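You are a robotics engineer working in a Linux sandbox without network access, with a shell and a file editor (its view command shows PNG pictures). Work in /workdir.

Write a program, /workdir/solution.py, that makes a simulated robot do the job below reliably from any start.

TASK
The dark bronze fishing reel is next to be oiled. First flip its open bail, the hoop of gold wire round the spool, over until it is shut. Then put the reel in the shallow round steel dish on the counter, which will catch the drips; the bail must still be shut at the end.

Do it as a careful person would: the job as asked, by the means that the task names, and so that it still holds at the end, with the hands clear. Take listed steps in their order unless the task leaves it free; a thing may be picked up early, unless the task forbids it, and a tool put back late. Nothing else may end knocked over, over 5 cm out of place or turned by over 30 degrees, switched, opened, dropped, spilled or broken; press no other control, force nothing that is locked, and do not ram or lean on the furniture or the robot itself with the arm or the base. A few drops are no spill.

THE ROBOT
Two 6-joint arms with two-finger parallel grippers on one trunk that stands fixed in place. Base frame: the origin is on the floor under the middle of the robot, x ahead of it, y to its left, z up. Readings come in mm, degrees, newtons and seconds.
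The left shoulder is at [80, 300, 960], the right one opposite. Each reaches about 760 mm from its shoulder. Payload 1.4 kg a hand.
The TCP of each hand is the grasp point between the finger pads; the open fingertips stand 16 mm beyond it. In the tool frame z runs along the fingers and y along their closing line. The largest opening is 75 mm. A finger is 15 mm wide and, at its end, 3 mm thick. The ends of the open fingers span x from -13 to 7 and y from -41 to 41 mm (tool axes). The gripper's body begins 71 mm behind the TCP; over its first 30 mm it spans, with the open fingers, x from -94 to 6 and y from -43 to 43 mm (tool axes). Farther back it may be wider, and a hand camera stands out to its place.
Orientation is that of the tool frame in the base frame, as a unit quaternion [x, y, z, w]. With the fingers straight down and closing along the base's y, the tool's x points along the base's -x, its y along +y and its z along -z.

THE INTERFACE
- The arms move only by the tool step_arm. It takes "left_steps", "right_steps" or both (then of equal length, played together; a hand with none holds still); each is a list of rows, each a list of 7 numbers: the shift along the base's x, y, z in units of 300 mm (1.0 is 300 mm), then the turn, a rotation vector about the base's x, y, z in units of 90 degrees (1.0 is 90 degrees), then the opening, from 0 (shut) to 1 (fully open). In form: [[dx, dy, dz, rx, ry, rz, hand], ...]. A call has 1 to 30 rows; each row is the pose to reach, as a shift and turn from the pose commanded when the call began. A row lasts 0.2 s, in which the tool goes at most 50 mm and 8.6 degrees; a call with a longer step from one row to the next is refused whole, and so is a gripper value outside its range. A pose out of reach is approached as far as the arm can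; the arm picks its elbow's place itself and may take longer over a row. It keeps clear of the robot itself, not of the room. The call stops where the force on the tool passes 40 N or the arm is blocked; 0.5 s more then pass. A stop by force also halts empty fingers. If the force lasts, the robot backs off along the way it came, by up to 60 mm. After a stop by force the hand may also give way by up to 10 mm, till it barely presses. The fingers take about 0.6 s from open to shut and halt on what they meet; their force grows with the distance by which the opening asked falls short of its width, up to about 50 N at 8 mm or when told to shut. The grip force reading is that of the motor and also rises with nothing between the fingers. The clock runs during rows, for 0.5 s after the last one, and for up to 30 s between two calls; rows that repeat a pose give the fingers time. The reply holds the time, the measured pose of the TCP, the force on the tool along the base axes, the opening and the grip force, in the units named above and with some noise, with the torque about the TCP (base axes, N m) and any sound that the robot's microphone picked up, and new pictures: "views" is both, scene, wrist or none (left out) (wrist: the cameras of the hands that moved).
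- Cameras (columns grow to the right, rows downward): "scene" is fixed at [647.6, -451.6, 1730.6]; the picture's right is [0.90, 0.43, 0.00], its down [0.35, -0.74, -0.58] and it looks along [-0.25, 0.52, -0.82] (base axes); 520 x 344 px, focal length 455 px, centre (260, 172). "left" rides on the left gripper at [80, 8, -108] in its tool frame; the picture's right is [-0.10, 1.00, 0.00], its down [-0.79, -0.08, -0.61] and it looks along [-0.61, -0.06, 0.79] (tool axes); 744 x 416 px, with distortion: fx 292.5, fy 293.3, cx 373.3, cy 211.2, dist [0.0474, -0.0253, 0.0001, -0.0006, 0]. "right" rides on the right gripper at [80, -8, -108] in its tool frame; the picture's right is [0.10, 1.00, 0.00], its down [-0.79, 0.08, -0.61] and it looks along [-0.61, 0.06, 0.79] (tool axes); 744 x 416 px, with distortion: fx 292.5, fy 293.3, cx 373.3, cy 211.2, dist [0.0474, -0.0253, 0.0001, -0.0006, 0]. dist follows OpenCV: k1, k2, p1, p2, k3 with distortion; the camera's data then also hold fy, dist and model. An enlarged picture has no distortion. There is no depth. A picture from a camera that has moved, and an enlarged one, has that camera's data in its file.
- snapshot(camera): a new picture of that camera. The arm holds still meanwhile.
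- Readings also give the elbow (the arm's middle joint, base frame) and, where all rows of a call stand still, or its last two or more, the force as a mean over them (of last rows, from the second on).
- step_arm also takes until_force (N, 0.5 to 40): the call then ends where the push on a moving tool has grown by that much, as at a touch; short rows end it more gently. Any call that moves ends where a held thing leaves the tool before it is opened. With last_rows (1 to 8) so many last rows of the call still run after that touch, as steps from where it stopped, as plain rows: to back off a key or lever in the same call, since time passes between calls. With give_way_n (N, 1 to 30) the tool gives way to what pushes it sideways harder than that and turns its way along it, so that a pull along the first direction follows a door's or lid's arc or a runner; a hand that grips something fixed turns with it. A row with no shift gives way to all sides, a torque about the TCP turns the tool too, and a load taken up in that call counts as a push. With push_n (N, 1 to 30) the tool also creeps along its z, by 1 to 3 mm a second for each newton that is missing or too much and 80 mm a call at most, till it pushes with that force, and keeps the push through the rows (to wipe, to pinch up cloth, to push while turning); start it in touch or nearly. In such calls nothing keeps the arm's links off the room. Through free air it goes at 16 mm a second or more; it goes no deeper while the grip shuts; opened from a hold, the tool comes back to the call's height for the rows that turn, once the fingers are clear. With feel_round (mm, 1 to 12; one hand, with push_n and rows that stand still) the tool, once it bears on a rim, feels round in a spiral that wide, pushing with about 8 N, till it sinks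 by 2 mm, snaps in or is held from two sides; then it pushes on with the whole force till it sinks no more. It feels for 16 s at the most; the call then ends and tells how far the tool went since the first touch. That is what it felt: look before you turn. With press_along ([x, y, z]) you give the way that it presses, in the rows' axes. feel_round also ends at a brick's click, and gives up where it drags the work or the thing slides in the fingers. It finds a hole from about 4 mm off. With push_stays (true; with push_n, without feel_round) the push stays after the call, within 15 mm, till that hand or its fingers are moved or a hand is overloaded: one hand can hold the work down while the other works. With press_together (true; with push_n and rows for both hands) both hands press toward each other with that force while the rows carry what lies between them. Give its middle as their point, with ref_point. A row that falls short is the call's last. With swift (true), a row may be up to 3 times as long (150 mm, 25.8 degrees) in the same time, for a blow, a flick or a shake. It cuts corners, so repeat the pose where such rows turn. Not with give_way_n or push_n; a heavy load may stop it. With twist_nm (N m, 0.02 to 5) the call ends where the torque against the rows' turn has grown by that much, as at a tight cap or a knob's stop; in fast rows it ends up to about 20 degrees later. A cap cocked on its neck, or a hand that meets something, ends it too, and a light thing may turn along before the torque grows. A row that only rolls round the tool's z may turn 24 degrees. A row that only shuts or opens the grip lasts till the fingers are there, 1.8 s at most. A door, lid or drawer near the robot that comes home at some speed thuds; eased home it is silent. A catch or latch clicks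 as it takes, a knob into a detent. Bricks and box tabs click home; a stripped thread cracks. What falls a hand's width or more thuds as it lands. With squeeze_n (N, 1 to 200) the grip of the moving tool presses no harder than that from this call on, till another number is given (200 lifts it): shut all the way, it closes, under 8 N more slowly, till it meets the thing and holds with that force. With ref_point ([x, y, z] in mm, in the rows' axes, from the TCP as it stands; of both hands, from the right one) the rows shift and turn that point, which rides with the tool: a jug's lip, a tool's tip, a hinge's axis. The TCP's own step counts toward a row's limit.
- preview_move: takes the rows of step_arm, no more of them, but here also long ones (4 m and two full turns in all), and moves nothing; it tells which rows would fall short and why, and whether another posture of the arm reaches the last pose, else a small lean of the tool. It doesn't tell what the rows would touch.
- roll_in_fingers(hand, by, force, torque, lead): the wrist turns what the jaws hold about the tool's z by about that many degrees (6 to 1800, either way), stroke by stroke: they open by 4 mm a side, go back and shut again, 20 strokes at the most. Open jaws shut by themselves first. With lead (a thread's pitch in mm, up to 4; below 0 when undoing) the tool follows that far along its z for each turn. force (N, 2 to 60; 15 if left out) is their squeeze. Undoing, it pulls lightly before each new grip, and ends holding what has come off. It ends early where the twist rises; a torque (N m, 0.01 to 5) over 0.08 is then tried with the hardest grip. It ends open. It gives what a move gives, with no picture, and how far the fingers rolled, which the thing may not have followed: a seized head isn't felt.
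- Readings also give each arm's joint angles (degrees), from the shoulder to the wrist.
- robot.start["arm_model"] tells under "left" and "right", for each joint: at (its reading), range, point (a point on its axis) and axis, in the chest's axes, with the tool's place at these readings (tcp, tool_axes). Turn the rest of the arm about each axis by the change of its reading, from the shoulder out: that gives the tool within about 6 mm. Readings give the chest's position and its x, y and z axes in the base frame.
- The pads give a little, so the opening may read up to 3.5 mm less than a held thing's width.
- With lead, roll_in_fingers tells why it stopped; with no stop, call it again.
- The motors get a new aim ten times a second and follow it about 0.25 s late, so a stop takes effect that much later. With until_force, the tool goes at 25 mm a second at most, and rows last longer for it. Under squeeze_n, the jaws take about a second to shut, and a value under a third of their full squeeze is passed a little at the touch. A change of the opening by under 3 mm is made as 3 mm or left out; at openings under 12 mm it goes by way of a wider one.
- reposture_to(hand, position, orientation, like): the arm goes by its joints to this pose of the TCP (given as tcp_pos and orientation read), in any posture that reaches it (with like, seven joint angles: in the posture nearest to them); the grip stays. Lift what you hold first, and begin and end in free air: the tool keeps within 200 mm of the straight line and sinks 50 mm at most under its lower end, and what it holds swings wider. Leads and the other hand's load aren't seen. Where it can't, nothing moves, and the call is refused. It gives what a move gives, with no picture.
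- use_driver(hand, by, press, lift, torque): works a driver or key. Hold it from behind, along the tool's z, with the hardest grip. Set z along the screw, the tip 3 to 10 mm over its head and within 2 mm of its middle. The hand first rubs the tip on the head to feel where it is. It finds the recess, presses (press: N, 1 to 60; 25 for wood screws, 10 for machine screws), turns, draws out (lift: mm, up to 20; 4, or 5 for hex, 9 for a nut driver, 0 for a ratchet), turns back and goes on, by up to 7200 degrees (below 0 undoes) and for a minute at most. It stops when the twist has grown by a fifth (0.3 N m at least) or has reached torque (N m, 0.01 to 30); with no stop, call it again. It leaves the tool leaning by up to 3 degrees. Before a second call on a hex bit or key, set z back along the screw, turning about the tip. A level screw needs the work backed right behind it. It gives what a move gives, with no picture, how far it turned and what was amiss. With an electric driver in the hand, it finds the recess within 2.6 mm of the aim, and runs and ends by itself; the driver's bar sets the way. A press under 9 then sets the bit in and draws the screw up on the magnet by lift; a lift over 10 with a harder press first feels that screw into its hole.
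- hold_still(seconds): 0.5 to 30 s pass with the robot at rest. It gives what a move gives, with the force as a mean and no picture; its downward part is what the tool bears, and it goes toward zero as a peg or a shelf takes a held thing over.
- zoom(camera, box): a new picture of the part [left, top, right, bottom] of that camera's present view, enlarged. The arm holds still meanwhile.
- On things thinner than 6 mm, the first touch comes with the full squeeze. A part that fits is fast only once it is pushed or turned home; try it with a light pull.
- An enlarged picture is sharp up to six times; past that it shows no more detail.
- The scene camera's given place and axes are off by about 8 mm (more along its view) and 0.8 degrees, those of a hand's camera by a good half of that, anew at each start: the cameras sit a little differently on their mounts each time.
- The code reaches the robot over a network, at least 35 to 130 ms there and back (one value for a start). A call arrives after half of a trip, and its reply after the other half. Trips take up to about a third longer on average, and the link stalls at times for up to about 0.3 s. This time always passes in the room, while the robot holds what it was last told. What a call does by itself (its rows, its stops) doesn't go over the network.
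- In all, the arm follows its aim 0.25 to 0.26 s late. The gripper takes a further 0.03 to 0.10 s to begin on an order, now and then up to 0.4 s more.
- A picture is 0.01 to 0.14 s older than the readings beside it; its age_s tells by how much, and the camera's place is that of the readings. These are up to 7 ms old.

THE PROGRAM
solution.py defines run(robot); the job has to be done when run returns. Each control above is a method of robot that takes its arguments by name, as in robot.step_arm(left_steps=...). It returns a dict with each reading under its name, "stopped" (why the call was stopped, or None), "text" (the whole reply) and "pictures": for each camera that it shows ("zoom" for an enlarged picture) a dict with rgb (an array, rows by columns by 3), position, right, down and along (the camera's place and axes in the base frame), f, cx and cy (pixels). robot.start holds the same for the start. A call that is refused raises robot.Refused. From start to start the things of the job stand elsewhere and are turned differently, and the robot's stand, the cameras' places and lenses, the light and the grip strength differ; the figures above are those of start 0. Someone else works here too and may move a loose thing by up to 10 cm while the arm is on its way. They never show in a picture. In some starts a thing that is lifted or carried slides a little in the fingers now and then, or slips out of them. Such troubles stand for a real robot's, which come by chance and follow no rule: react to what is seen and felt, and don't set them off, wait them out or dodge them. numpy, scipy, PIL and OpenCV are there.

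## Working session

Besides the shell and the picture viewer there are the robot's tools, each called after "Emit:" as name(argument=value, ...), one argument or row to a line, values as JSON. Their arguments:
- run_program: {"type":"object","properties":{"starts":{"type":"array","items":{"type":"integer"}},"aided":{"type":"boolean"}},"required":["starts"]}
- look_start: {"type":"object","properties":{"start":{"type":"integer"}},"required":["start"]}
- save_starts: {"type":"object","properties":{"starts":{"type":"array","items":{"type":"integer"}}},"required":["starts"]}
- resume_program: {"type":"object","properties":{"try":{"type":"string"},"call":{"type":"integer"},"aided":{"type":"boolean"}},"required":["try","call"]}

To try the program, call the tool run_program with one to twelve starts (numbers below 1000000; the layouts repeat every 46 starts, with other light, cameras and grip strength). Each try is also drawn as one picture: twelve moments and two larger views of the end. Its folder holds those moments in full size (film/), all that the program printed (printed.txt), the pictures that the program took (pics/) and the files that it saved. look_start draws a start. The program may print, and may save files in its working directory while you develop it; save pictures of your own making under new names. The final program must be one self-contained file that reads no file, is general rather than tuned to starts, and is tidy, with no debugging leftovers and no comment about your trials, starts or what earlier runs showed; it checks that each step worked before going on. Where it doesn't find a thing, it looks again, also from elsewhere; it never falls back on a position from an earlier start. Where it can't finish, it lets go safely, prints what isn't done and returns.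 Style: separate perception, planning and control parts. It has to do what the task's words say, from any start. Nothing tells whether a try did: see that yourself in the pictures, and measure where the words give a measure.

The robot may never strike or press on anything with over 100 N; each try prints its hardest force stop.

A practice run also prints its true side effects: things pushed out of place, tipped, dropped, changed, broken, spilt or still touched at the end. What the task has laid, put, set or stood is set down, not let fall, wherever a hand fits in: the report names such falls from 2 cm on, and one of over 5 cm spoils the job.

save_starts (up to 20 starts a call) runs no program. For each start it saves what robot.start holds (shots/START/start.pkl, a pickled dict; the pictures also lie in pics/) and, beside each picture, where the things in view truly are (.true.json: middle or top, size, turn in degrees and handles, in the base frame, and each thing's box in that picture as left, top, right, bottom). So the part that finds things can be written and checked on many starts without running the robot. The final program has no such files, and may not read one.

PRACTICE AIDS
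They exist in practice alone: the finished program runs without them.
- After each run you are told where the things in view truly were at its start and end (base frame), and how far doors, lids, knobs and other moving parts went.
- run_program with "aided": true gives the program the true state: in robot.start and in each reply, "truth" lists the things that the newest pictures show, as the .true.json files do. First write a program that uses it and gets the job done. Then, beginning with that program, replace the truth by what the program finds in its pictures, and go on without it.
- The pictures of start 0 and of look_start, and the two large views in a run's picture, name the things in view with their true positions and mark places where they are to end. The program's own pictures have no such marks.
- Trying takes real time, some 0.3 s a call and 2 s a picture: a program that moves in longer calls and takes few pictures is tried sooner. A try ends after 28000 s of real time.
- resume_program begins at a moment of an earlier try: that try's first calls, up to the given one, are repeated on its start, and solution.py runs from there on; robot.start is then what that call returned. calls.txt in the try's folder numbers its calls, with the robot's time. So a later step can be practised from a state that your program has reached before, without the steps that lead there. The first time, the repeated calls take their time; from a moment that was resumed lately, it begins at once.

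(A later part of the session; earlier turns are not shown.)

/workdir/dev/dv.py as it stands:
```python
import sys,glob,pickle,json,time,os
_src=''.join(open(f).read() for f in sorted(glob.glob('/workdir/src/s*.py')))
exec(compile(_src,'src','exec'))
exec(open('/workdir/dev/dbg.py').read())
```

```bash
cd /workdir; cat src/s7*.py src/s8*.py
```

```text
# ======================================================================================
# Control
# ======================================================================================

FAST, CARRYING, SLOW = (32, 6), (16, 4), (7, 3)  # mm and degrees a row
LONGEST_ROW, MOST_ROWS = (48, 8.3), 30
FRICTION_LAG = np.array([.25, .55, .55, .45, .3, .35])  # degrees that a moving joint trails by
DROOP = np.array([2.9, 2.9, 2.9, 22.5, 22.5, 22.5]) / 1000  # degrees for each mm of the reel's lever


class Setback(Exception):
    """Something did not go as planned."""


class Arms:
    """Moves the tools to true poses, allowing for joint errors, friction and the reel's weight."""

    def __init__(self, robot, belief):
        self.robot, self.belief = robot, belief
        self.note(robot.start)
        self.grips = {hand: belief.openings[hand] for hand in HANDS}
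        self.commands = {hand: tool_pose(hand, belief.joints[hand]) for hand in HANDS}
        self.bearing = dict.fromkeys(HANDS, 0.)
        self.adrift = set()  # hands whose commanded pose is only roughly known since a stop

    def note(self, reply):
        for hand in HANDS:
            rotation = Rotation.from_quat(reply[hand + '_orientation']).as_matrix()
            self.belief.joints[hand] = joint_angles(hand, pose(rotation, reply[hand + '_tcp_pos']))
            self.belief.openings[hand] = reply[hand + '_opening']

    def posture(self, hand):
        return joint_angles(hand, self.belief.tool(hand))

    def droop(self, hand, joints):
        """How far each joint gives under the whole weight of the reel in this hand."""
        if self.belief.holder != hand:
            return np.zeros_like(joints)
        point = apply(inverse(self.belief.tool(hand)) @ self.belief.place('reel'), REEL_MASS_CENTRE)
        heights = apply(tool_pose(hand, joints[..., None, :] + np.eye(7, 6, -1) * .1), point)[..., 2]
        return DROOP * (heights[..., 1:] - heights[..., :1]) / np.radians(.1)

    def command(self, hand, aims, **options):
        """Send the motors through these poses."""
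        rows = [self.commands[hand]]
        for target in aims:
            rows += list(between(rows[-1], target, *LONGEST_ROW))
        grip = float(np.clip(self.grips[hand] / FULL_OPENING, 0, 1))
        for first in range(1, len(rows), MOST_ROWS):
            batch = rows[first:first + MOST_ROWS]
            steps = [difference(self.commands[hand], row) for row in batch]
            steps = [[*map(float, step[3:] / 300), *map(float, step[:3] / 90), grip] for step in steps]
            reply = self.robot.step_arm(**{hand + '_steps': steps}, **options)
            self.note(reply)
            if reply['stopped'] or 'out of reach' in reply['text']:
                joints = self.belief.joints[hand]
                self.commands[hand] = tool_pose(hand, joints + self.bearing[hand] * self.droop(hand, joints))
                self.adrift.add(hand)
                raise Setback(f"the {hand} arm stopped short: {reply['stopped'] or 'out of reach'}")
            self.commands[hand] = batch[-1]

    def follow(self, hand, way, pace, bearing=None, **options):
        """Move the tool through true poses, ending with this share of the reel's weight borne."""
        joints = self.belief.joints[hand]
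        rows = [tool_pose(hand, joints)]
        targets = tool_pose(hand, self.belief.readings_at(hand, np.asarray(way)))
        for target, following in zip(targets, [*targets[1:], None]):
            if following is None or len(between(rows[-1], following, *pace)) > 1:
                rows += list(between(rows[-1], target, *pace))
        rows = joint_angles(hand, np.array(rows))
        bearing = self.bearing[hand] if bearing is None else bearing
        droops = np.linspace(self.bearing[hand], bearing, len(rows))[:, None] * self.droop(hand, rows)
        lags = [joint_angles(hand, self.commands[hand]) - joints - droops[0]]
        for step in np.diff(rows, axis=0):
            lags.append(lags[-1] + (FRICTION_LAG * np.sign(step) - lags[-1]) * np.minimum(1, abs(step) / 2))
        self.bearing[hand] = bearing
        self.command(hand, tool_pose(hand, np.clip(rows + droops + lags, JOINT_MIN + .5, JOINT_MAX - .5))[1:], **options)

    def swing(self, hand, posture):
        """Move straight, joint by joint, to a posture; for use high above all things."""
        self.follow(hand, tool_pose(hand, joint_line(self.posture(hand), posture)), FAST)
        self.rest()

    def settle(self, hand, target, tolerance=1.3):
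        """Make up for what the tool still lags until it stands at the target."""
        for _ in range(3):
            miss = difference(self.belief.tool(hand), target)
            if max(norm(miss[3:]), norm(miss[:3])) < tolerance:
                break
            self.follow(hand, [target], SLOW)

    def go_limp(self, hand, pressing=0.):
        """Aim the motors at where the tool is (or that much lower), so that it carries nothing."""
        self.bearing[hand] = 0.
        target = raised(tool_pose(hand, self.belief.joints[hand]), -pressing)
        self.command(hand, between(self.commands[hand], target, *SLOW))

    def set_grip(self, hand, opening):
        self.grips[hand] = opening
        self.command(hand, [self.commands[hand]] * 2)

    def take_bearings(self, hand):
        """After a stop, make the commanded pose known again; for use in free air."""
        if hand in self.adrift:
            self.adrift.remove(hand)
            now = self.robot.hold_still(seconds=.5)
            self.note(now)
            self.robot.reposture_to(hand=hand, position=now[hand + '_tcp_pos'], orientation=now[hand + '_orientation'],
                                    like=now[hand + '_joint angles'])
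            self.commands[hand] = tool_pose(hand, self.belief.joints[hand])

    def rest(self, seconds=.5):
        self.note(self.robot.hold_still(seconds=seconds))


# ======================================================================================
# The job
# ======================================================================================

MOST_STEPS = 16
OVERLOOK = np.array([0., 10, 70, 80, 0, 0])  # a posture high over all things, the camera facing the counter
UNMOVED = {'reel': (.3, .3, .7, .7, .7, .2), 'dish': (0, 0, 0, .7, .7, 0)}
NUDGED = {'reel': (1, 1, 4, 4, 4, .7), 'dish': (0, 0, 0, 3, 3, 0)}
SLIDES = [(2, 4, 2, 2, 1, 2), (5, 20, 5, 8, 2, 8)]  # how the reel may have slid in the fingers, in tool axes


class Job:
    """Surveys the counter, takes the best step, and goes on so until the job is seen to be done."""

    def __init__(self, robot):
        self.robot, self.belief = robot, Belief()
        self.arms, self.eyes = Arms(robot, self.belief), Eyes(robot, self.belief)
        self.strip, self.farthest, self.setbacks = None, 0., 0
        self.engaged = None  # the hand that has reached in, and the opening with which it gets out
        self.hold = None

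    # ---- Knowing the state of things

    def world(self):
        belief = self.belief
        return World(belief.place('reel'), belief.bail, belief.rotor, belief.place('dish'), self.strip,
                     self.farthest, {hand: belief.part((hand, 'joints')) for hand in HANDS})

    def planner(self):
        return Planner(self.world(), whim=.7 * self.setbacks)

    def height_of_reel(self):
        return gap_to_counter(apply(self.belief.place('reel'), self.belief.mesh('reel').corners), 0)

    def check_on(self, name, *cameras):
        """Whether one of the cameras sees the thing where it is believed to be."""
        self.belief.doubt(name, UNMOVED[name])
        return any(self.eyes.look(camera, name) for camera in cameras)

    def locate(self, name):
        """Look where the thing was, then all over the counter, then from above with each free hand."""
        belief, arms = self.belief, self.arms
        if name in belief.anchors and self.check_on(name, 'scene') or self.eyes.find('scene', name):
            return True
        for hand in HANDS:
            if hand != belief.holder:
                for yaw in (-12, -42):
                    arms.swing(hand, OVERLOOK + [yaw * SIDE[hand], 0, 0, 0, 0, 0])
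                    found = name in belief.anchors and self.check_on(name, hand) or self.eyes.find(hand, name)
                    if found:
                        break
                arms.swing(hand, PARKED[hand])
                if found:
                    return True
        return False

    def survey(self):
        """With both hands out of the way, make sure of the reel, its bail and the dish."""
        belief = self.belief
        for hand in HANDS:
            self.park(hand)
        if not self.locate('reel'):
            raise Setback('the reel is not to be seen')
        if not self.locate('dish') and 'dish' not in belief.anchors:
            raise Setback('the dish is not to be seen')
        self.strip = self.strip or self.eyes.plain_strip()
        self.farthest = max(self.farthest, apply(belief.place('reel'), belief.mesh('reel').corners)[:, 0].max())
        for hand in sorted(HANDS, key=lambda hand: -SIDE[hand] * belief.place('reel')[1, 3]):
            if not self.eyes.bail_seen:
                yaw = heading(belief.place('reel')[:3, 3] - ARM_ROOT[hand])
                self.inspect(hand, 'reel', OVERLOOK + [yaw, 0, 0, 0, 0, 0])
                self.park(hand)

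    def inspect(self, hand, name, near):
        """Look closely at a thing with the hand's camera, from a posture near the given one."""
        belief = self.belief
        postures = viewpoints(self.world(), hand, apply(belief.place(name), belief.mesh(name).corners[::20]), near)
        if not len(postures):
            raise Setback(f'there is no place from which to look at the {name}')
        self.travel(hand, postures[9 * self.setbacks % len(postures)])
        if not (self.check_on(name, hand) or self.eyes.find(hand, name) or self.check_on(name, 'scene')):
            raise Setback(f'the {name} is not where it was')

    def choose_step(self):
        """Plan, let the hand that is to act look closely, and plan again with what it has seen."""
        informed = set()
        while True:
            step = self.planner().next_step()[1]
            if step is None:
                raise Setback('neither hand gets at the reel')
            if step.hand in informed:
                return step
            informed.add(step.hand)
            if isinstance(step, Move) and step.carry.into_dish:
                tool = backed(step.carry.target @ step.grasp.pose, STAND_OFF)
                self.inspect(step.hand, 'dish', joint_angles(step.hand, tool))
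            tool = self.belief.place('reel') @ (step.stroke[0] if isinstance(step, Flip) else step.grasp.pose)
            self.inspect(step.hand, 'reel', joint_angles(step.hand, backed(tool, STAND_OFF)))

    # ---- Getting about

    def travel(self, hand, posture):
        """Take the arm along a free way to a posture, the other arm being parked."""
        if abs(posture - PARKED[hand]).max() > 0:
            self.park(HANDS[hand == HANDS[0]])
        way = route(self.world(), hand, self.arms.posture(hand), posture, self.arms.grips[hand])
        if way is None:
            raise Setback('there is no free way for the arm')
        self.arms.follow(hand, tool_pose(hand, way), FAST)
        self.arms.rest()

    def park(self, hand):
        if abs(self.arms.posture(hand) - PARKED[hand]).max() < 8:
            return
        if self.strip:
            self.travel(hand, PARKED[hand])
        else:
            tool = self.belief.tool(hand)
            self.arms.follow(hand, [shift([-30, 0, max(0, COUNTER + 100 - tool[2, 3])]) @ tool], FAST)
            self.arms.swing(hand, PARKED[hand])
        self.arms.take_bearings(hand)
        if self.arms.grips[hand] < FULL_OPENING - 5:
            self.arms.set_grip(hand, FULL_OPENING)

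    def reach_in(self, hand, goal, opening):
        """Bring the tool straight in to a pose in the reel's frame, after a last look at the reel."""
        belief, arms = self.belief, self.arms
        if 0 < opening < FULL_OPENING:
            arms.set_grip(hand, opening)
        self.travel(hand, joint_angles(hand, backed(belief.place('reel') @ goal, STAND_OFF)))
        if not self.check_on('reel', hand, 'scene'):
            self.eyes.find(hand, 'reel')
            raise Setback('the reel is not where it was')
        if opening == 0:
            arms.set_grip(hand, 0)
        self.engaged, self.eyes.bail_seen = (hand, opening), False
        for back in (25, 0):
            tool = backed(belief.place('reel') @ goal, back)
            arms.follow(hand, [tool], SLOW)
            arms.settle(hand, tool)

    def back_out(self):
        """Let go, and draw the fingers straight back from the reel."""
        belief, arms, (hand, opening) = self.belief, self.arms, self.engaged
        arms.set_grip(hand, opening)
        belief.doubt('reel', NUDGED['reel'])
        arms.follow(hand, [backed(belief.tool(hand), STAND_OFF)], SLOW, bearing=0.)
        self.engaged = None

    # ---- Acting on the reel

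    def flip(self, hand, stroke):
        self.reach_in(hand, stroke[0], 0)
        self.arms.follow(hand, self.belief.place('reel') @ stroke[1:], SLOW)
        self.belief.bail = BAIL_SHUT

    def pick_up(self, hand, grasp):
        belief, arms = self.belief, self.arms
        self.reach_in(hand, grasp.pose, grasp.hold.opening)
        reel = belief.place('reel')
        arms.set_grip(hand, 0)
        if abs(belief.openings[hand] - grasp.hold.width) > 5:
            raise Setback('the fingers missed their hold')
        self.hold = grasp.hold
        belief.assume('reel', reel, (2, 2, 2, 1.5, 1.5, 1.5), holder=hand)
        arms.follow(hand, [raised(reel @ grasp.pose, 3)], SLOW, bearing=1.)
        arms.follow(hand, [raised(reel @ grasp.pose, CARRY_HEIGHT - 6)], SLOW)

    def present_grasp(self, hand):
        """Feel and see how the reel now sits in the fingers."""
        belief = self.belief
        self.arms.rest()
        if abs(belief.openings[hand] - self.hold.width) > 6:
            self.put_down(hand)
            raise Setback('the reel has slipped')
        for slide in SLIDES:
            belief.doubt('reel', slide)
            if self.eyes.look(hand, 'reel') or self.eyes.look('scene', 'reel'):
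                break
        return Grasp(inverse(belief.place('reel')) @ belief.tool(hand), self.hold, 0)

    def deliver(self, hand):
        """Carry the reel to the best place, and lower it once it is seen to hover over that."""
        belief, arms = self.belief, self.arms
        for legs in range(5):
            grasp = self.present_grasp(hand)
            carry = self.planner().best_carry(hand, grasp)[1]
            if carry is None:
                break
            arms.follow(hand, carry.way @ grasp.pose, CARRYING)
            if legs and len(carry.way) < 4:
                return self.set_down(hand, grasp, carry)
            arms.rest()
            if carry.into_dish and not (self.check_on('dish', hand, 'scene') or self.eyes.find(hand, 'dish')):
                self.locate('dish')
        self.put_down(hand)
        raise Setback('no place was found to which the reel can be carried')

    def set_down(self, hand, grasp, carry):
        belief, arms, tool = self.belief, self.arms, carry.target @ grasp.pose
        arms.follow(hand, [raised(tool, 12)], SLOW)
        arms.settle(hand, raised(tool, 12), tolerance=.9)
        arms.follow(hand, [tool], SLOW)
        arms.go_limp(hand, pressing=3)
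        arms.go_limp(hand)
        belief.assume('reel', carry.target, (3, 3, 4, 7, 7, 2) if carry.into_dish else (1, 1, 4, 7, 7, 1))
        belief.doubt('dish', NUDGED['dish'])

    def put_down(self, hand):
        """Lower whatever the fingers still hold right where it is, ready to let go."""
        belief, arms = self.belief, self.arms
        if belief.openings[hand] > 4:
            with contextlib.suppress(Setback):
                arms.follow(hand, [raised(belief.tool(hand), -self.height_of_reel())], SLOW, until_force=10)
        arms.go_limp(hand)
        belief.assume('reel', raised(belief.place('reel'), -self.height_of_reel()), ANY_WAY_UP)

    # ---- The whole

    def left_to_do(self):
        if not self.strip:
            return ['finding the reel and the dish']
        world = self.world()
        return ([] if world.bail == BAIL_SHUT else ['shutting the bail']) + (
            [] if lies_in_dish(world) else ['putting the reel in the dish'])

    def advance(self):
        """Take one step; tells whether it turned out that none was left."""
        belief = self.belief
        if belief.holder:
            self.deliver(belief.holder)
        if self.engaged:
            self.back_out()
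        self.survey()
        if not self.left_to_do():
            return True
        step = self.choose_step()
        if isinstance(step, Flip):
            self.flip(step.hand, step.stroke)
        else:
            self.pick_up(step.hand, step.grasp)
        return False

    def give_up(self):
        with contextlib.suppress(Setback, self.robot.Refused):
            if self.belief.holder:
                self.put_down(self.belief.holder)
            if self.engaged:
                self.back_out()
            for hand in HANDS:
                self.park(hand)
        print('Not done:', ' and '.join(self.left_to_do()) or 'making sure that the reel lies in the dish')


def run(robot):
    job = Job(robot)
    for _ in range(MOST_STEPS):
        try:
            if job.advance():
                print('Done: the bail is shut and the reel lies in the dish.')
                return
        except (Setback, robot.Refused) as setback:
            print('Setback:', setback)
            job.setbacks += 1
    job.give_up()
```

```bash
cd /workdir; cat src/s3*.py src/s4*.py
```

```text
# ======================================================================================
# Perception: fitting shapes to pictures
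# ======================================================================================

Fit = namedtuple('Fit', 'pose information quality seen')


class Picture:
    """A picture with its camera's data and the camera's pose as the robot reports it."""

    def __init__(self, camera, data):
        self.camera, self.data, self.rgb = camera, data, data['rgb'].astype(np.float32)
        self.reported = shift(data['position']) @ aim(data['along'], data['right'])
        if camera in HANDS:
            self.joints = joint_angles(camera, self.reported @ inverse(CAMERA_MOUNT[camera]))

    def project(self, points):
        """Pixels of points in the camera's frame, and which of them fall in the picture."""
        data, depth = self.data, np.maximum(points[..., 2], 1e-3)
        x, y = np.clip(points[..., 0] / depth, -1.6, 1.6), np.clip(points[..., 1] / depth, -1.6, 1.6)
        if 'dist' in data:
            k1, k2, p1, p2, k3 = data['dist']
            r = x * x + y * y
            x, y = (x * k + 2 * p1 * x * y + p2 * (r + 2 * x * x),
                    y * k + p1 * (r + 2 * y * y) + 2 * p2 * x * y)
        u, v = x * data['f'] + data['cx'] - .5, y * data.get('fy', data['f']) + data['cy'] - .5
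        height, width = self.rgb.shape[:2]
        inside = (u >= 1) & (v >= 1) & (u <= width - 2) & (v <= height - 2) & (points[..., 2] > 0)
        return np.stack([u, v], -1).astype(np.float32), inside

    def sample(self, points, blur=0.):
        """The colours at a grid of points in the camera's frame, and which of them are seen."""
        pixels, inside = self.project(points)
        rgb = cv2.GaussianBlur(self.rgb, (0, 0), blur) if blur > .5 else self.rgb
        return cv2.remap(rgb, pixels, None, cv2.INTER_LINEAR, borderMode=cv2.BORDER_REPLICATE), inside


def tones_of(rgb, valid):
    """Brightness and colour measured against the picture's pale background, as in TONES."""
    brightness = rgb.mean(2)
    level = np.percentile(brightness[valid], 70) + 1e-3
    pale = valid & (brightness >= .8 * level - 1e-3) & (brightness < max(250, level + 1))
    white = np.median(rgb[pale], 0) + 1e-3
    rgb = rgb / (white / white.mean() * level)
    colour = np.log(rgb + .2)
    return np.dstack([np.log(rgb + .12).mean(2) - .11, -2.5 * np.diff(colour)]).astype(np.float32)


def gradients(image, blur):
    image = cv2.GaussianBlur(image, (0, 0), blur)
    return cv2.Sobel(image, -1, 1, 0, scale=1 / 8), cv2.Sobel(image, -1, 0, 1, scale=1 / 8)


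def edge_channels(tones, faint):
    """Edges by direction, with and without their sign; those below `faint` count less."""
    gx, gy = gradients(tones, .8)
    gain = 1 / np.sqrt((gx * gx + gy * gy).sum(2, keepdims=True) + faint ** 2)
    gx, gy = gx * gain, gy * gain
    return np.dstack([gx, gy, .7 * (gx * gx - gy * gy).sum(2), 1.4 * (gx * gy).sum(2)])


class View:
    """Part of a picture, redrawn as from an ideal camera that looks straight at it.

    Poses go in and out in the frame of the real camera. `hidden` lists clouds of points
    in that frame whose convex hulls cover what is looked for.
    """

    def __init__(self, picture, centre, radius, mm_per_pixel, hidden=()):
        self.frame, self.scale = aim(centre), mm_per_pixel
        self.size = 2 * round(radius / mm_per_pixel)
        self.focal, self.middle = norm(centre) / mm_per_pixel, (self.size - 1) / 2
        grid = (np.arange(self.size) - self.middle) / self.focal
        rays = np.stack([*np.meshgrid(grid, grid), np.ones((self.size, self.size))], -1)
        self.rgb, valid = picture.sample(apply(self.frame, rays), .4 * picture.data['f'] / self.focal)
        mask = valid.astype(np.uint8)
        for cloud in hidden:
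            cloud = apply(inverse(self.frame), cloud)
            cloud = cloud[cloud[:, 2] > 8]
            if len(cloud) > 2:
                cv2.fillConvexPoly(mask, cv2.convexHull(np.round(self.pixels(cloud)).astype(np.int32)), 0)
        self.valid = mask > 0
        self.tones = tones_of(self.rgb, self.valid) if self.valid.any() else self.rgb * 0

    def pixels(self, points):
        return points[..., :2] / np.maximum(points[..., 2:], 5) * self.focal + self.middle

    def edges(self):
        gx, gy = gradients(self.tones, 1.)
        gain = ndimage.binary_erosion(self.valid, iterations=2) / np.sqrt((gx * gx + gy * gy).sum(2) + .07 ** 2)
        return gx, gy, gain.astype(np.float32)

    def render(self, mesh, X, zoom):
        """The face seen at each pixel (-1 for none) with the mesh at X in this view's own frame."""
        middles = apply(X, mesh.middles)
        facing = ((mesh.normals @ X[:3, :3].T) * middles).sum(1) < 0
        order = np.flatnonzero(facing)
        order = order[np.argsort(-middles[order, 2])]
        corners = (self.pixels(apply(X, mesh.corners)) + .5) * zoom - .5
        quads = np.round(corners * 16).astype(np.int32)[mesh.faces]
        image = np.full((self.size * zoom,) * 2, -1, np.int32)
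        for face in order.tolist():
            cv2.fillConvexPoly(image, quads[face], face, 8, 4)
        return image, facing

    def outline(self, mesh, X):
        """The visible edge points: their indices, normals, lengths and the tone step across them."""
        zoom = max(1, round(self.scale / .5))
        image, facing = self.render(mesh, X, zoom)
        first, second = facing[mesh.flanks].T
        index = np.flatnonzero((first != second) | (first & mesh.seams))
        points = apply(X, mesh.points[index])
        pixels = self.pixels(points)
        along = self.pixels(points + mesh.pieces[index] @ X[:3, :3].T) - pixels
        normals, lengths = unit(np.c_[along[:, 1], -along[:, 0]]), norm(along) * self.scale
        keep = (pixels > 3).all(1) & (pixels < self.size - 4).all(1) & (lengths > .3) & (points[:, 2] > 20)
        depths = apply(X, mesh.corners)[:, 2][mesh.faces]
        planes = mesh.normals @ X[:3, :3].T
        levels = (planes * apply(X, mesh.middles)).sum(1)
        tones = []
        for side in (1.4, -1.4):
            at = np.clip(np.round((pixels + .5) * zoom - .5 + side * normals), 0, len(image) - 1).astype(int)
            face = image[at[:, 1], at[:, 0]]
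            depth = levels[face] / np.minimum((planes[face] * points).sum(1), -1e-6) * points[:, 2]
            depth = np.clip(depth, depths.min(1)[face], depths.max(1)[face])
            keep &= (face < 0) | (depth > points[:, 2] - 2.5) | (face[:, None] == mesh.flanks[index]).any(1)
            tones.append(TONES[np.where(face < 0, BACKGROUND, mesh.materials[face])])
        return index[keep], normals[keep], lengths[keep], (tones[0] - tones[1])[keep]

    def matches(self, mesh, X, reach):
        """For each outline point: its weight, and how well edges match at offsets across it."""
        index, normals, lengths, steps = self.outline(mesh, X)
        offsets = np.arange(-reach, reach + .1, .5)
        if not len(index):
            return index, normals, lengths, offsets, np.zeros((0, len(offsets)))
        pixels = self.pixels(apply(X, mesh.points[index]))
        probes = (pixels[:, None] + normals[:, None] * offsets[:, None]).astype(np.float32)
        gx, gy, gain = (cv2.remap(image, probes, None, cv2.INTER_LINEAR) for image in self.edges)
        across = gx * normals[:, :1, None] + gy * normals[:, 1:, None]
        strength, across = norm(across), across * gain[..., None]
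        sure = np.clip(norm(steps) / .8, 0, 1)
        score = (sure[:, None] * (across * unit(steps)[:, None]).sum(2)
                 + (1 - sure[:, None]) * .7 * (across * across).sum(2))
        peak = np.zeros(score.shape, bool)
        peak[:, 1:-1] = (strength[:, 1:-1] >= strength[:, :-2]) & (strength[:, 1:-1] > strength[:, 2:])
        seen = gain[:, len(offsets) // 2] > 0
        return index, normals, lengths * seen * (.4 + .6 * sure), offsets, np.maximum(score, 0) * peak

    def search(self, mesh, guesses):
        """Slide the mesh over the view in each guessed pose; gives (score, pose), best first."""
        channels = edge_channels(self.tones, .06) * ndimage.binary_erosion(self.valid)[..., None]
        spectrum, found = fft.rfft2(channels, axes=(0, 1)), []
        for guess in guesses:
            X = inverse(self.frame) @ guess
            faces, _ = self.render(mesh, X, 2)
            drawn = TONES[np.where(faces < 0, BACKGROUND, mesh.materials[faces])]
            template = edge_channels(cv2.resize(drawn, self.valid.shape, interpolation=cv2.INTER_AREA), .12)
            product = (spectrum * fft.rfft2(template, axes=(0, 1)).conj()).sum(2)
            scores = fft.fftshift(fft.irfft2(product, s=self.valid.shape)) / (norm(template.ravel()) + 1e-6)
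            row, column = np.array(np.unravel_index(scores.argmax(), scores.shape)) - self.size // 2
            found.append((scores.max(), self.frame @ aim([column, row, self.focal]) @ X))
        return sorted(found, key=lambda entry: -entry[0])

    def refine(self, mesh, start, spreads, expected, firmness):
        """Pull the outline onto the edges, weighed against the expected pose.

        `spreads` are the shrinking distances (pixels) within which edges are believed.
        `firmness`, like the result's information, is an inverse covariance in the mesh's frame.
        """
        X, expected = inverse(self.frame) @ start, inverse(self.frame) @ expected
        for spread in spreads:
            index, normals, weights, offsets, scores = self.matches(mesh, X, np.ceil(2.5 * spread) + 1)
            points = apply(X, mesh.points[index])
            pull = np.c_[normals, -(normals * points[:, :2]).sum(1) / points[:, 2]] * self.focal / points[:, 2:]
            pull = pull @ X[:3, :3]
            jacobian = np.c_[np.radians(np.cross(mesh.points[index], pull)), pull]
            wanted, step = to_step(inverse(X) @ expected), np.zeros(6)
            for _ in range(5):
                misses = offsets - (jacobian @ step)[:, None]
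                odds = scores ** 3 * np.exp(-.5 * (misses / spread) ** 2)
                weight = weights * odds.sum(1) / (odds.sum(1) + .08) / spread ** 2 / 20
                miss = (odds * misses).sum(1) / (odds.sum(1) + 1e-9)
                information = jacobian.T @ (jacobian * weight[:, None])
                step += np.linalg.solve(information + firmness,
                                        jacobian.T @ (weight * miss) + firmness @ (wanted - step))
            X = X @ to_pose(step)
        return Fit(self.frame @ X, information, *self.quality(mesh, self.frame @ X))

    def quality(self, mesh, X, names=None, slack=.9):
        """The share of the outline (of the named parts) that lies on edges, and its seen length."""
        reach = np.ceil(1.7 * slack / self.scale) + 1
        index, _, weights, offsets, scores = self.matches(mesh, inverse(self.frame) @ X, reach)
        if names:
            weights = weights * np.isin(mesh.names[index], names)
        hits = (scores * np.exp(-.5 * (offsets * self.scale / slack) ** 2)).max(1)
        return (hits * weights).sum() / (weights.sum() + 1e-9), weights.sum()

    def read_bail(self, mesh, X, rotor):
        """The angles of bail and rotor that best explain the gold wire, or None if too little shows."""
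        gold = cv2.GaussianBlur(self.tones[..., 2] + .5 * self.tones[..., 1], (0, 0), .7 / self.scale)
        gold = cv2.morphologyEx(gold, cv2.MORPH_TOPHAT, np.ones((round(7 / self.scale),) * 2))
        gold = np.minimum(1, 2 * cv2.GaussianBlur(np.minimum(gold, .8), (0, 0), .8 / self.scale))
        X = inverse(self.frame) @ X
        faces, _ = self.render(mesh, X, 1)
        depths = np.where((faces < 0) | (mesh.materials[faces] == GOLD), np.inf, apply(X, mesh.middles)[faces, 2])
        bails, rotors = np.array([BAIL_SHUT, BAIL_OPEN]), np.arange(-180, 180)
        points = apply(X @ turn('z', -rotors) @ bail_frame(bails)[:, None], wire_points())
        pixels = self.pixels(points)
        u, v = np.moveaxis(np.clip(np.round(pixels), 0, self.size - 1).astype(int), -1, 0)
        lengths = (norm(np.gradient(pixels, axis=-2)) * self.scale
                   * (self.valid[v, u] & (points[..., 2] < depths[v, u] + 4)))
        evidence = ((gold[v, u] - .4) * lengths).sum(-1) - 4 * np.tanh(abs(rotors - rotor) / 15)
        state, angle = np.unravel_index(evidence.argmax(), evidence.shape)
        if evidence[state, angle] < 15 or evidence[1 - state].max() > evidence[state, angle] - 8:
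            return None
        return int(bails[state]), int(rotors[angle])


# ======================================================================================
# Perception: what is believed about the robot's errors and the things
# ======================================================================================

# Mean and spread of each error of the readings, before anything has been seen.
ERRORS = {'scene': (np.zeros(6), [.9, .9, .9, 9, 9, 15])}
for _hand in HANDS:
    ERRORS[_hand, 'joints'] = (np.array([0, 1, -1.3, 1.8, 0, 0]), [1, .7, .7, 2, 2, 3])
    ERRORS[_hand, 'root'] = (np.zeros(3), [3, 2, 2])
    ERRORS[_hand, 'mount'] = (np.zeros(6), [.35, .35, .35, 3, 3, 5.5])
for _camera in ('scene', *HANDS):
    ERRORS[_camera, 'reel'] = (np.zeros(1), [.8])  # per cent by which a camera misjudges the distance
    ERRORS[_camera, 'dish'] = (np.zeros(1), [1.5])
PICTURE_NOISE = np.diag(np.square([.5, .5, .5, .6, .6, .6]))


class Belief:
    """A Kalman filter over the errors of joints and cameras and the poses of reel and dish.

    A thing's pose is its anchor displaced by six states. The anchor of a held reel is
    given in the frame of the tool that holds it.
    """

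    def __init__(self):
        blocks = {**ERRORS, 'reel': (np.zeros(6), np.ones(6)), 'dish': (np.zeros(6), np.ones(6))}
        ends = np.cumsum([len(mean) for mean, _ in blocks.values()])
        self.slots = {name: slice(end - len(blocks[name][0]), end) for name, end in zip(blocks, ends)}
        self.state = np.concatenate([mean for mean, _ in blocks.values()])
        self.covariance = np.diag(np.concatenate([spread for _, spread in blocks.values()]) ** 2)
        self.anchors, self.holder, self.bail, self.rotor = {}, None, BAIL_OPEN, 0
        self.joints, self.openings = {}, {}

    def part(self, name, state=None):
        return (self.state if state is None else state)[self.slots[name]]

    def tool(self, hand, joints=None, state=None):
        """Where the tool truly is when the joints read as given (or as they do now)."""
        joints = self.joints[hand] if joints is None else joints
        return (shift(self.part((hand, 'root'), state))
                @ tool_pose(hand, joints + self.part((hand, 'joints'), state)))

    def readings_at(self, hand, T):
        """What the joints read when the tool truly is at T."""
        return joint_angles(hand, shift(-self.part((hand, 'root'))) @ T) - self.part((hand, 'joints'))

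    def camera(self, picture, state=None):
        name = picture.camera
        if name == 'scene':
            return picture.reported @ to_pose(self.part('scene', state))
        return (self.tool(name, picture.joints, state) @ CAMERA_MOUNT[name]
                @ to_pose(self.part((name, 'mount'), state)))

    def place(self, name, state=None):
        placed = displaced(self.anchors[name], self.part(name, state))
        return self.tool(self.holder, None, state) @ placed if name == 'reel' and self.holder else placed

    def mesh(self, name):
        if name == 'reel':
            return reel_mesh(self.bail, self.rotor)
        return dish_mesh() if name == 'dish' else finger_mesh(round(self.openings[name]))

    def assume(self, name, T, spread, holder=None):
        """Start afresh with a thing at T, give or take a turn and a shift along the base's axes."""
        covariance = np.diag(np.square(spread, dtype=float))
        if holder:
            into_tool = inverse(self.tool(holder))
            axes = np.kron(np.eye(2), into_tool[:3, :3])
            T, covariance = into_tool @ T, axes @ covariance @ axes.T
        if name == 'reel':
            self.holder = holder
        slot = self.slots[name]
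        self.anchors[name], self.state[slot] = T, 0
        self.covariance[slot], self.covariance[:, slot] = 0, 0
        self.covariance[slot, slot] = covariance

    def doubt(self, name, spread):
        """Allow for a change of about this size in a block of the state."""
        slot = self.slots[name]
        self.covariance[slot, slot] += np.diag(np.square(spread, dtype=float))

    def in_camera(self, picture, name, state=None):
        """The pose of a thing, or of a hand's fingers, in the frame of a picture's camera."""
        if name in HANDS:
            return inverse(self.camera(picture, state)) @ self.tool(name, picture.joints, state)
        X = inverse(self.camera(picture, state)) @ self.place(name, state)
        return shift(X[:3, 3] * self.part((picture.camera, name), state) / 100) @ X

    def linearise(self, picture, name, state):
        X = self.in_camera(picture, name, state)
        columns = [to_step(inverse(X) @ self.in_camera(picture, name, state + nudge)) / .01
                   for nudge in np.eye(len(state)) * .01]
        jacobian = np.transpose(columns)
        return X, jacobian, jacobian @ self.covariance @ jacobian.T + PICTURE_NOISE

    def expect(self, picture, name):
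        """A thing's expected pose in the camera, and the covariance of that in its own frame."""
        X, _, covariance = self.linearise(picture, name, self.state)
        return X, covariance

    def learn(self, picture, name, fit):
        state = self.state
        for _ in range(3):
            X, jacobian, before = self.linearise(picture, name, state)
            gain = self.covariance @ jacobian.T @ np.linalg.inv(before)
            state = self.state + gain @ (to_step(inverse(X) @ fit.pose) + jacobian @ (state - self.state))
        after = np.linalg.inv(np.linalg.inv(before) + fit.information)
        self.state, self.covariance = state, self.covariance - gain @ (before - after) @ gain.T
```

```bash
cd /workdir; cat src/s5*.py; cat dev/w0.py dev/dbg.py dev/p1.py
```

```text
# ======================================================================================
# Perception: looking
# ======================================================================================

WINDOWS = list(itertools.product(range(380, 860, 150), range(-450, 451, 150)))
ON_COUNTER = {'reel': (1, 1, 12, 25, 25, 1), 'dish': (.3, .3, .1, 25, 25, .7)}
ANY_WAY_UP = (6, 6, 12, 25, 25, 4)
GOOD_FIT = {'reel': .42, 'dish': .25, **dict.fromkeys(HANDS, .6)}
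LEAST_OUTLINE = 100.


def cube(centres, radii):
    corners = np.array(list(itertools.product((-.8, .8), repeat=3)))
    return centres[:, None] + np.reshape(radii, (-1, 1, 1)) * corners


class Eyes:
    """Takes pictures, and turns them into knowledge for the belief."""

    def __init__(self, robot, belief):
        self.robot, self.belief = robot, belief
        self.latest = {'scene': Picture('scene', robot.start['pictures']['scene'])}
        self.finger_looks = dict.fromkeys(HANDS, 0)
        self.bail_seen = False

    def snapshot(self, camera):
        self.latest[camera] = Picture(camera, self.robot.snapshot(camera=camera)['pictures'][camera])
        return self.latest[camera]

    def close_up(self, camera, name, margin):
        """A picture of the thing that is as large as the camera can make it, if it is in view."""
        belief = self.belief
        whole = self.latest.get(camera) or self.snapshot(camera)
        if camera in HANDS:
            whole = copy.copy(whole)
            whole.joints = belief.joints[camera]
        cloud = cube(apply(belief.in_camera(whole, name), belief.mesh(name).corners[::7]), margin)
        pixels, inside = whole.project(cloud.reshape(-1, 3))
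        if inside.mean() < .2:
            return None
        limit = np.array(whole.rgb.shape[1::-1])
        low, high = np.maximum(pixels.min(0), 0), np.minimum(pixels.max(0), limit)
        share = max(((high - low) / limit).max(), 1 / 6)
        if share > .8:
            return self.snapshot(camera)
        low = np.clip((low + high - share * limit) / 2, 0, limit * (1 - share))
        reply = self.robot.zoom(camera=camera, box=[int(edge) for edge in (*low, *(low + share * limit))])
        return Picture(camera, reply['pictures']['zoom'])

    def in_the_way(self, picture, name, distance):
        """Clouds of points, in the camera's frame, that may cover a thing that far from it."""
        belief, clouds = self.belief, []
        for hand in HANDS:
            if hand == picture.camera:
                tool = belief.tool(hand, picture.joints)
                clouds.append(apply(tool, list(itertools.product((-96, 10), (-66, 66), (-60, -100)))))
                if name != hand:
                    for _, corners in belief.mesh(hand).tubes:
                        clouds += [apply(tool, cube(piece, 3).reshape(-1, 3)) for piece in (corners[:24], corners[20:])]
            elif picture.camera == 'scene':
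                joints = belief.joints[hand] + belief.part((hand, 'joints'))
                centres, radii = arm_balls(hand, joints, round(belief.openings[hand]))
                clouds += list(cube(centres, radii + 3))
        if name == 'dish' and 'reel' in belief.anchors:
            clouds += [apply(belief.place('reel'), cube(corners, 3).reshape(-1, 3))
                       for part, corners in belief.mesh('reel').tubes if part != 'wire']
        camera = inverse(belief.camera(picture))
        return [cloud for cloud in (apply(camera, cloud) for cloud in clouds) if norm(cloud).min() < distance + 60]

    def fit(self, picture, name):
        """Fit the thing to the picture, near where it is expected."""
        expected, covariance = self.belief.expect(picture, name)
        mesh, hidden = self.belief.mesh(name), self.in_the_way(picture, name, norm(expected[:3, 3]))
        sight = aim(apply(expected, mesh.centre))[:3, :3]
        into_sight = sight.T @ expected[:3, :3]
        *across, depth = np.sqrt(np.diag(into_sight @ covariance[3:, 3:] @ into_sight.T))
        start = expected
        if max(across) > 2.5:
            variances, axes = np.linalg.eigh(covariance[:3, :3])
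            steps = min(int(np.sqrt(variances[-1]) / 4), 18) if name == 'reel' else 0
            guesses = [shift(sight[:, 2] * away) @ expected @ to_pose(np.r_[axes[:, -1] * 10 * step, 0, 0, 0])
                       for step in range(-steps, steps + 1)
                       for away in ((0, -1.2 * depth, 1.2 * depth) if depth > 5 else (0,))]
            view = View(picture, apply(expected, mesh.centre), mesh.radius + min(3 * max(across), 130), 2., hidden)
            start = view.search(mesh, guesses)[0][1]
        for scale, spreads in ((1., (3, 3, 2, 2, 1.5, 1.5)), (.5, (2.5, 2, 1.5, 1.2))):
            view = View(picture, apply(start, mesh.centre), mesh.radius, scale, hidden)
            fit = view.refine(mesh, start, spreads, expected, np.linalg.inv(covariance))
            start = fit.pose
        return fit, view

    def study(self, picture, name):
        """Learn from the picture if it shows the thing well; tells whether it did."""
        belief = self.belief
        fit, view = self.fit(picture, name)
        angles = name == 'reel' and view.read_bail(belief.mesh(name), fit.pose, belief.rotor)
        if angles and (angles[0] != belief.bail or abs(angles[1] - belief.rotor) > 2):
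            before, (belief.bail, belief.rotor) = (belief.bail, belief.rotor), angles
            other, _ = self.fit(picture, name)
            if other.quality > max(fit.quality - .02, GOOD_FIT[name]):
                fit = other
            else:
                belief.bail, belief.rotor = before
        if fit.quality < GOOD_FIT[name] or fit.seen < LEAST_OUTLINE:
            return False
        if angles and angles[0] == belief.bail and abs(angles[1] - belief.rotor) < 12:
            self.bail_seen = True
        belief.learn(picture, name, fit)
        return True

    def look(self, camera, name, margin=15):
        """Look for the thing where it is believed to be; tells whether it is there."""
        if camera in HANDS and self.finger_looks[camera] < 2 and self.belief.openings[camera] > 65:
            self.finger_looks[camera] += self.study(self.snapshot(camera), camera)
        picture = self.close_up(camera, name, margin)
        return picture is not None and self.study(picture, name)

    def sightings(self, picture, name, attitude):
        """The likeliest places on the counter for the thing in this attitude, all over the picture."""
        mesh, camera = self.belief.mesh(name), self.belief.camera(picture)
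        poses = turn('z', np.arange(0, 360, 15 if name == 'reel' else 360)) @ attitude
        height, found = attitude[2, 3], []
        for x, y in WINDOWS:
            near = apply(inverse(camera), cube(np.array([[x, y, height]]), 70)[0])
            if picture.project(near)[1].any():
                middle = near.mean(0)
                view = View(picture, middle, mesh.radius + 82, 2.4, self.in_the_way(picture, name, norm(middle)))
                score, X = view.search(mesh, inverse(camera) @ shift([x, y, 0]) @ poses)[0]
                ray, place = (camera @ X)[:3, 3] - camera[:3, 3], camera @ X
                spot = camera[:3, 3] + ray * (height - camera[2, 3]) / ray[2]
                turned = poses[np.argmax((poses[:, :3, :3] * place[:3, :3]).sum((1, 2)))]
                if abs(spot[:2] - [x, y]).max() < 130:
                    found.append((score, pose(turned[:3, :3], spot)))
        places = []
        for score, place in sorted(found, key=lambda entry: -entry[0]):
            if score > 9 and all(norm(place[:3, 3] - other[:3, 3]) > 40 for other in places):
                places.append(place)
        return places[:2]

    def candidates(self, camera, name):
        """Poses worth a close look: where the thing last was, then its likenesses all over the counter."""
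        belief, attitudes = self.belief, [RESTING if name == 'reel' else shift([0, 0, COUNTER])]
        if name in belief.anchors:
            yield belief.place(name)
            if name == 'reel':
                attitudes = lying_poses(belief.mesh(name))
        picture = self.snapshot(camera)
        for attitude in attitudes:
            yield from self.sightings(picture, name, attitude)

    def find(self, camera, name):
        """Search all that the camera sees of the counter; tells whether the thing was found."""
        belief, known = self.belief, copy.deepcopy(vars(self.belief))
        for place in self.candidates(camera, name):
            upright = name == 'dish' or angle_between(place[2, :3], RESTING[2, :3]) < 1
            belief.assume(name, place, ON_COUNTER[name] if upright else ANY_WAY_UP)
            if self.look(camera, name, margin=35):
                return True
            vars(belief).update(copy.deepcopy(known))
        return False

    def plain_strip(self):
        """From where to where (along x) the counter round the dish is plain."""
        picture, middle = self.snapshot('scene'), self.belief.place('dish')[0, 3]
        xs, ys = middle + np.arange(-280, 281, 4.), np.arange(-450, 451, 6.)
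        grid = np.stack(np.broadcast_arrays(xs[:, None], ys, COUNTER), -1)
        rgb, seen = picture.sample(apply(inverse(self.belief.camera(picture)), grid), .8)
        tones = np.ma.masked_invalid(np.where(seen[..., None], np.log(rgb + 10), np.nan))
        steps = tones[4:] - tones[:-4]
        edges = xs[2:-2][(abs(np.ma.median(steps, 1).filled(1)).max(1) > .03) | (steps.count(1)[:, 0] < 12)]
        return (min(edges[edges < middle].max(initial=middle - 230), middle - 35),
                max(edges[edges > middle].min(initial=middle + 230), middle + 25))

# ---------------------------------------------------------------- development wrapper
IMS=[];LOG=[];CALLS=[];NOTES=[]
def note(*a): NOTES.append(' '.join(map(str,a)))
class Spy:
    def __init__(s,r): s.r=r;s.start=r.start;s.Refused=r.Refused;s.truth=r.start.get('truth');s.n=0;s.t=0;CALLS.append(('start',{},{a:b for a,b in r.start.items() if a!='pictures'}))
    def __getattr__(s,k):
        f=getattr(s.r,k)
        def g(*a,**kw):
            o=f(*a,**kw);s.n+=1;s.t=o.get('t',s.t);CALLS.append((k,kw,{a:b for a,b in o.items() if a!='pictures'}))
            if o.get('pictures'): s.truth=o.get('truth')
            if o.get('stopped'): note('STOP',s.n,o['stopped'])
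            for l in o['text'].split('\n'):
                if 'out of reach' in l or 'sound' in l or 'heard' in l: note('  !',s.n,l[:150])
            return o
        return g
_fit=Eyes.fit
def _fit2(self,picture,name):
    b=copy.deepcopy(self.belief);fit,v=_fit(self,picture,name);LOG.append((picture.camera,picture.data,name,b,self.robot.truth))
    IMS.append(overlay(v,self.belief.mesh(name),fit.pose,f'{len(IMS)} {picture.camera} {name} {fit.quality:.2f} {fit.seen:.0f}',240));self.last=fit;return fit,v
Eyes.fit=_fit2
_study=Eyes.study
def _study2(self,picture,name):
    was=self.bail_seen;self.bail_seen=False;before=self.belief.place(name) if name in self.belief.anchors else None
    ok=_study(self,picture,name);b=self.belief;t=self.robot.truth;e=''
    if name=='reel' and true_reel(t) is not None: e=f'err {difference(true_reel(t),b.place(name))} {true_parts(t).get("ba")} {true_parts(t).get("ro")}'
    if name=='dish' and true_dish(t) is not None: e=f'err {b.place(name)[:3,3]-true_dish(t)}'
    note(f'   #{len(IMS)-1} c{self.robot.n} {picture.camera} {name} {self.last.quality:.2f} {self.last.seen:.0f}','ok' if ok else 'FAIL',(f'bail {b.bail} {b.rotor}' if self.bail_seen else ''),'d',difference(before,b.place(name)) if before is not None else '',e)
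    self.bail_seen|=was;return ok
Eyes.study=_study2
def _trace(cls,name,show=lambda *a:''):
    f=getattr(cls,name)
    def g(self,*a,**k):
        note(f'c{self.robot.n} t{self.robot.t:.0f} {name}',show(self,*a))
        try: return f(self,*a,**k)
        except Setback as e:
            if not hasattr(e,'noted'): e.noted=1;note('SETBACK',e)
            raise
    setattr(cls,name,g)
def _dir(T): d=-(RESTING@T)[:3,2];return '(%d,%d)'%(heading(d),np.degrees(np.arcsin(d[2])))
SUMMARY=[]
def _s(x): SUMMARY.append(x);return x
_trace(Job,'survey');_trace(Job,'inspect',lambda s,h,n,q:h+' '+n);_trace(Job,'flip',lambda s,h,st:_s('F'+h[0]+_dir(st[0])))
_trace(Job,'pick_up',lambda s,h,g:_s(('T' if g.hold.width<30 else 'S' if apply(g.pose,[-7,0,2])[2]<30 else 'L')+h[0]+_dir(g.pose)))
_trace(Job,'deliver');_trace(Job,'set_down',lambda s,h,g,c:c.target[:3,3]);_trace(Job,'put_down');_trace(Job,'back_out');_trace(Job,'choose_step');_trace(Eyes,'find',lambda s,c,n:c+' '+n)
_run=run
def run(robot):
    r=Spy(robot);t=time.process_time()
    try: _run(r)
    finally:
        print(*SUMMARY,'calls',r.n,'t',round(r.t),'cpu',round(time.process_time()-t),'fails',sum('FAIL' in n for n in NOTES))
        open('notes.txt','w').write('\n'.join(NOTES)+'\n')
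        pickle.dump(CALLS,open('calls.pkl','wb'))
        for k in range(0,len(IMS),30): sheet(IMS[k:k+30],6,f'fits{k//30}.png')
        pickle.dump([(a,b,c,d.__dict__,e) for a,b,c,d,e in LOG],open('log.pkl','wb'))

import pickle,time
np.set_printoptions(precision=1,suppress=True,linewidth=200)
def true_reel(truth):
    T={x['name'].replace('bronze reel','').strip():x for x in truth or []}
    if 'rotor' not in T: return None
    Z=-unit(T['rotor']['axis']);o=np.array(T['rotor']['pivot'])
    if 'crank' in T: Y=-np.array(T['crank']['axis']);X=np.cross(Y,Z)
    elif 'grip' in T: Y=np.array(T['grip']['axis']);X=np.cross(Y,Z)
    elif '' in T:
        X=unit(np.array(T['']['centre'])-o);X=unit(X-Z*(X@Z));X=Rotation.from_rotvec(-Z*np.arctan2(3.5,39.3)).apply(X);Y=np.cross(Z,X)
    else: return None
    U,_,V=np.linalg.svd(np.c_[X,Y,Z]);return pose(U@V,o)
def true_dish(truth):
    D=[x['centre'] for x in truth or [] if 'dish' in x['name']]
    return np.array([D[0][0],D[0][1],D[0][2]-11.]) if D else None
def true_parts(truth): return {x['name'].replace('bronze reel ','')[:2]:x['now'] for x in truth or [] if 'now' in x}
def layout(s):
    import glob,json
    t=[]
    for f in glob.glob(f'/workdir/shots/{s}/pics/*.true.json'):
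        d=json.load(open(f));t+=d if isinstance(d,list) else d['things']
    return true_reel(t),true_dish(t)
def overlay(v,m,X,txt='',size=300):
    X=inverse(v.frame)@X;i,n,L,_=v.outline(m,X);P=apply(X,m.points[i]);D=m.pieces[i]@X[:3,:3].T/4;k=size/v.size
    o=(255*(v.rgb[:,:,::-1]/max(v.rgb.max(),1))**.7).astype(np.uint8);o[~v.valid]//=2;o=np.ascontiguousarray(cv2.resize(o,(size,size),interpolation=cv2.INTER_AREA))
    f=lambda P:np.round(((v.pixels(P)+.5)*k-.5)*16).astype(int)
    for a,b in zip(f(P-D),f(P+D)): cv2.line(o,tuple(a),tuple(b),(0,255,0),1,cv2.LINE_AA,4)
    cv2.putText(o,txt,(3,14),0,.45,(0,0,255),1,cv2.LINE_AA)
    return o
def sheet(ims,nc,name='/workdir/viz/a.png'):
    ims=list(ims)
    while len(ims)%nc: ims.append(ims[0]*0)
    cv2.imwrite(name,np.vstack([np.hstack(ims[i:i+nc]) for i in range(0,len(ims),nc)]))
exec(open('/workdir/dev/dv.py').read())
FRONT=dict(enumerate([469,341,328,336,387,357,350,350,354,346,495,317,357,449,343,390,337,347,433,329,465,344,573,510,316,541,338,556,342,339,519,352,406,338,356,350,433,513,340,373,353,357,476,412,346,548]))
def world(s):
    Q,D=layout(s);Q=shift([*Q[:2,3],0])@turn('z',heading(Q[:3,2]))@RESTING
    return World(Q,118,0,shift(D),(FRONT[s],FRONT[s]+248),apply(Q,reel_mesh(118,0).corners)[:,0].max(),{h:ERRORS[h,'joints'][0] for h in HANDS})
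def describe(w,st):
    T=w.reel@(st.stroke[0] if isinstance(st,Flip) else st.grasp.pose);d=-T[:3,2]
    az=(heading(d)-heading(w.reel[:3,2])+180)%360-180;s='%s(%d,%d'%(st.hand[0],az,np.degrees(np.arcsin(d[2])))
    if isinstance(st,Flip): return 'F'+s+')'
    return ('T' if st.grasp.hold.width<30 else 'S' if apply(st.grasp.pose,[-7,0,2])[2]<30 else 'L')+s+')->'+('dish' if st.carry.into_dish else '%d,%d,%d'%(*st.carry.target[:2,3],heading(st.carry.target[:3,2])))
def play(w):
    out=[];t=time.time()
    for k in range(6):
        c,st=Planner(w,0).next_step()
        if st is None or not np.isfinite(c): out.append('STUCK');break
        out.append('%.1f '%c+describe(w,st))
        if isinstance(st,Flip): w=w._replace(bail=0)
        elif st.carry.into_dish: break
        else: w=w._replace(reel=st.carry.target)
    return ' | '.join(out)+' %ds'%(time.time()-t)
if __name__=='__main__':
  for s in eval(sys.argv[1]):
    w=world(s);print(s,'%d,%d,%d'%(*w.reel[:2,3],heading(w.reel[:3,2])),play(w),flush=True)
```

```bash
cd /workdir; cat dev/dv.py; head -40 runs/021_start53/notes.txt; ls runs/021_start53; nproc; free -g | head -2
```

```text
import sys,glob,pickle,json,time,os
_src=''.join(open(f).read() for f in sorted(glob.glob('/workdir/src/s*.py')))
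exec(compile(_src,'src','exec'))
exec(open('/workdir/dev/dbg.py').read())
c0 t0 survey 
c6 t13 find scene reel
   #0 c8 scene reel 0.67 1008 ok bail 118 0 d [-0.2  0.3  1.8  1.8 -0.1  0. ] 
c8 t13 find scene dish
c11 t32 find left dish
   #1 c13 left left 0.80 259 ok  d  
   #2 c14 left dish 0.26 535 ok  d [ -0.1  -0.1   0.  -10.   28.2  -0. ] err [ 164.7 -170.1   -0. ]
c17 t40 choose_step 
c17 t40 inspect left reel
   #3 c20 left left 0.72 232 ok  d  
   #4 c21 left reel 0.64 1152 ok bail 118 0 d [-0.1  0.7 -0.9  6.2  4.4 -0.3] err [-0.2  0.9 -1.2  3.2  1.9 -0.3] 118.0 -1.8
c21 t70 flip Fl(86,14)
   #5 c24 left reel 0.66 925 ok bail 118 0 d [ 0.7 -0.7  0.1  7.2  2.6 -0.3] err [ 0.5  0.2 -1.1 10.4  4.4 -0.6] 118.0 -1.8
c32 t88 back_out 
c34 t91 survey 
   #6 c38 scene reel 0.67 982 ok bail 0 0 d [-0.2 -0.1  0.7 -1.2  0.3  0.1] 
c38 t98 find scene dish
   #7 c42 left dish 0.29 434 ok  d [-0.1  0.  -0.   0.6  1.9 -0. ] err [ 137.1 -181.6    0. ]
c44 t110 choose_step 
SETBACK neither hand gets at the reel
c44 t110 survey 
   #8 c45 scene reel 0.67 975 ok bail 0 0 d [-0.  -0.  -0.  -0.1  0.   0. ] 
c45 t110 find scene dish
   #9 c47 scene dish 0.56 711 ok  d [ 0.1  0.   0.   9.3 -8.5  0.1] err [7.6 8.6 0.1]
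c47 t110 choose_step 
SETBACK neither hand gets at the reel
c47 t110 survey 
   #10 c48 scene reel 0.68 975 ok bail 0 0 d [-0. -0.  0. -0.  0.  0.] 
   #11 c49 scene dish 0.56 696 ok  d [ 0.   0.  -0.  -0.4  0.   0. ] err [7.2 8.7 0.1]
c49 t110 choose_step 
SETBACK neither hand gets at the reel
c49 t110 survey 
   #12 c50 scene reel 0.67 973 ok bail 0 0 d [-0. -0. -0. -0.  0. -0.] 
   #13 c51 scene dish 0.56 700 ok  d [ 0.   0.  -0.  -0.2 -0.   0. ] err [7.  8.6 0.1]
c51 t110 choose_step 
SETBACK neither hand gets at the reel
c51 t110 survey 
   #14 c52 scene reel 0.67 973 ok bail 0 0 d [-0. -0. -0. -0.  0. -0.] 
   #15 c53 scene dish 0.56 701 ok  d [ 0.   0.  -0.  -0.2 -0.   0. ] err [6.9 8.6 0.1]
c53 t110 choose_step 
calls.pkl
calls.txt
film
film.png
fits0.png
fits1.png
log.pkl
notes.txt
pics
printed.txt
solution.py
2
               total        used        free      shared  buff/cache   available
Mem:               3           0           3           0           0           3
```

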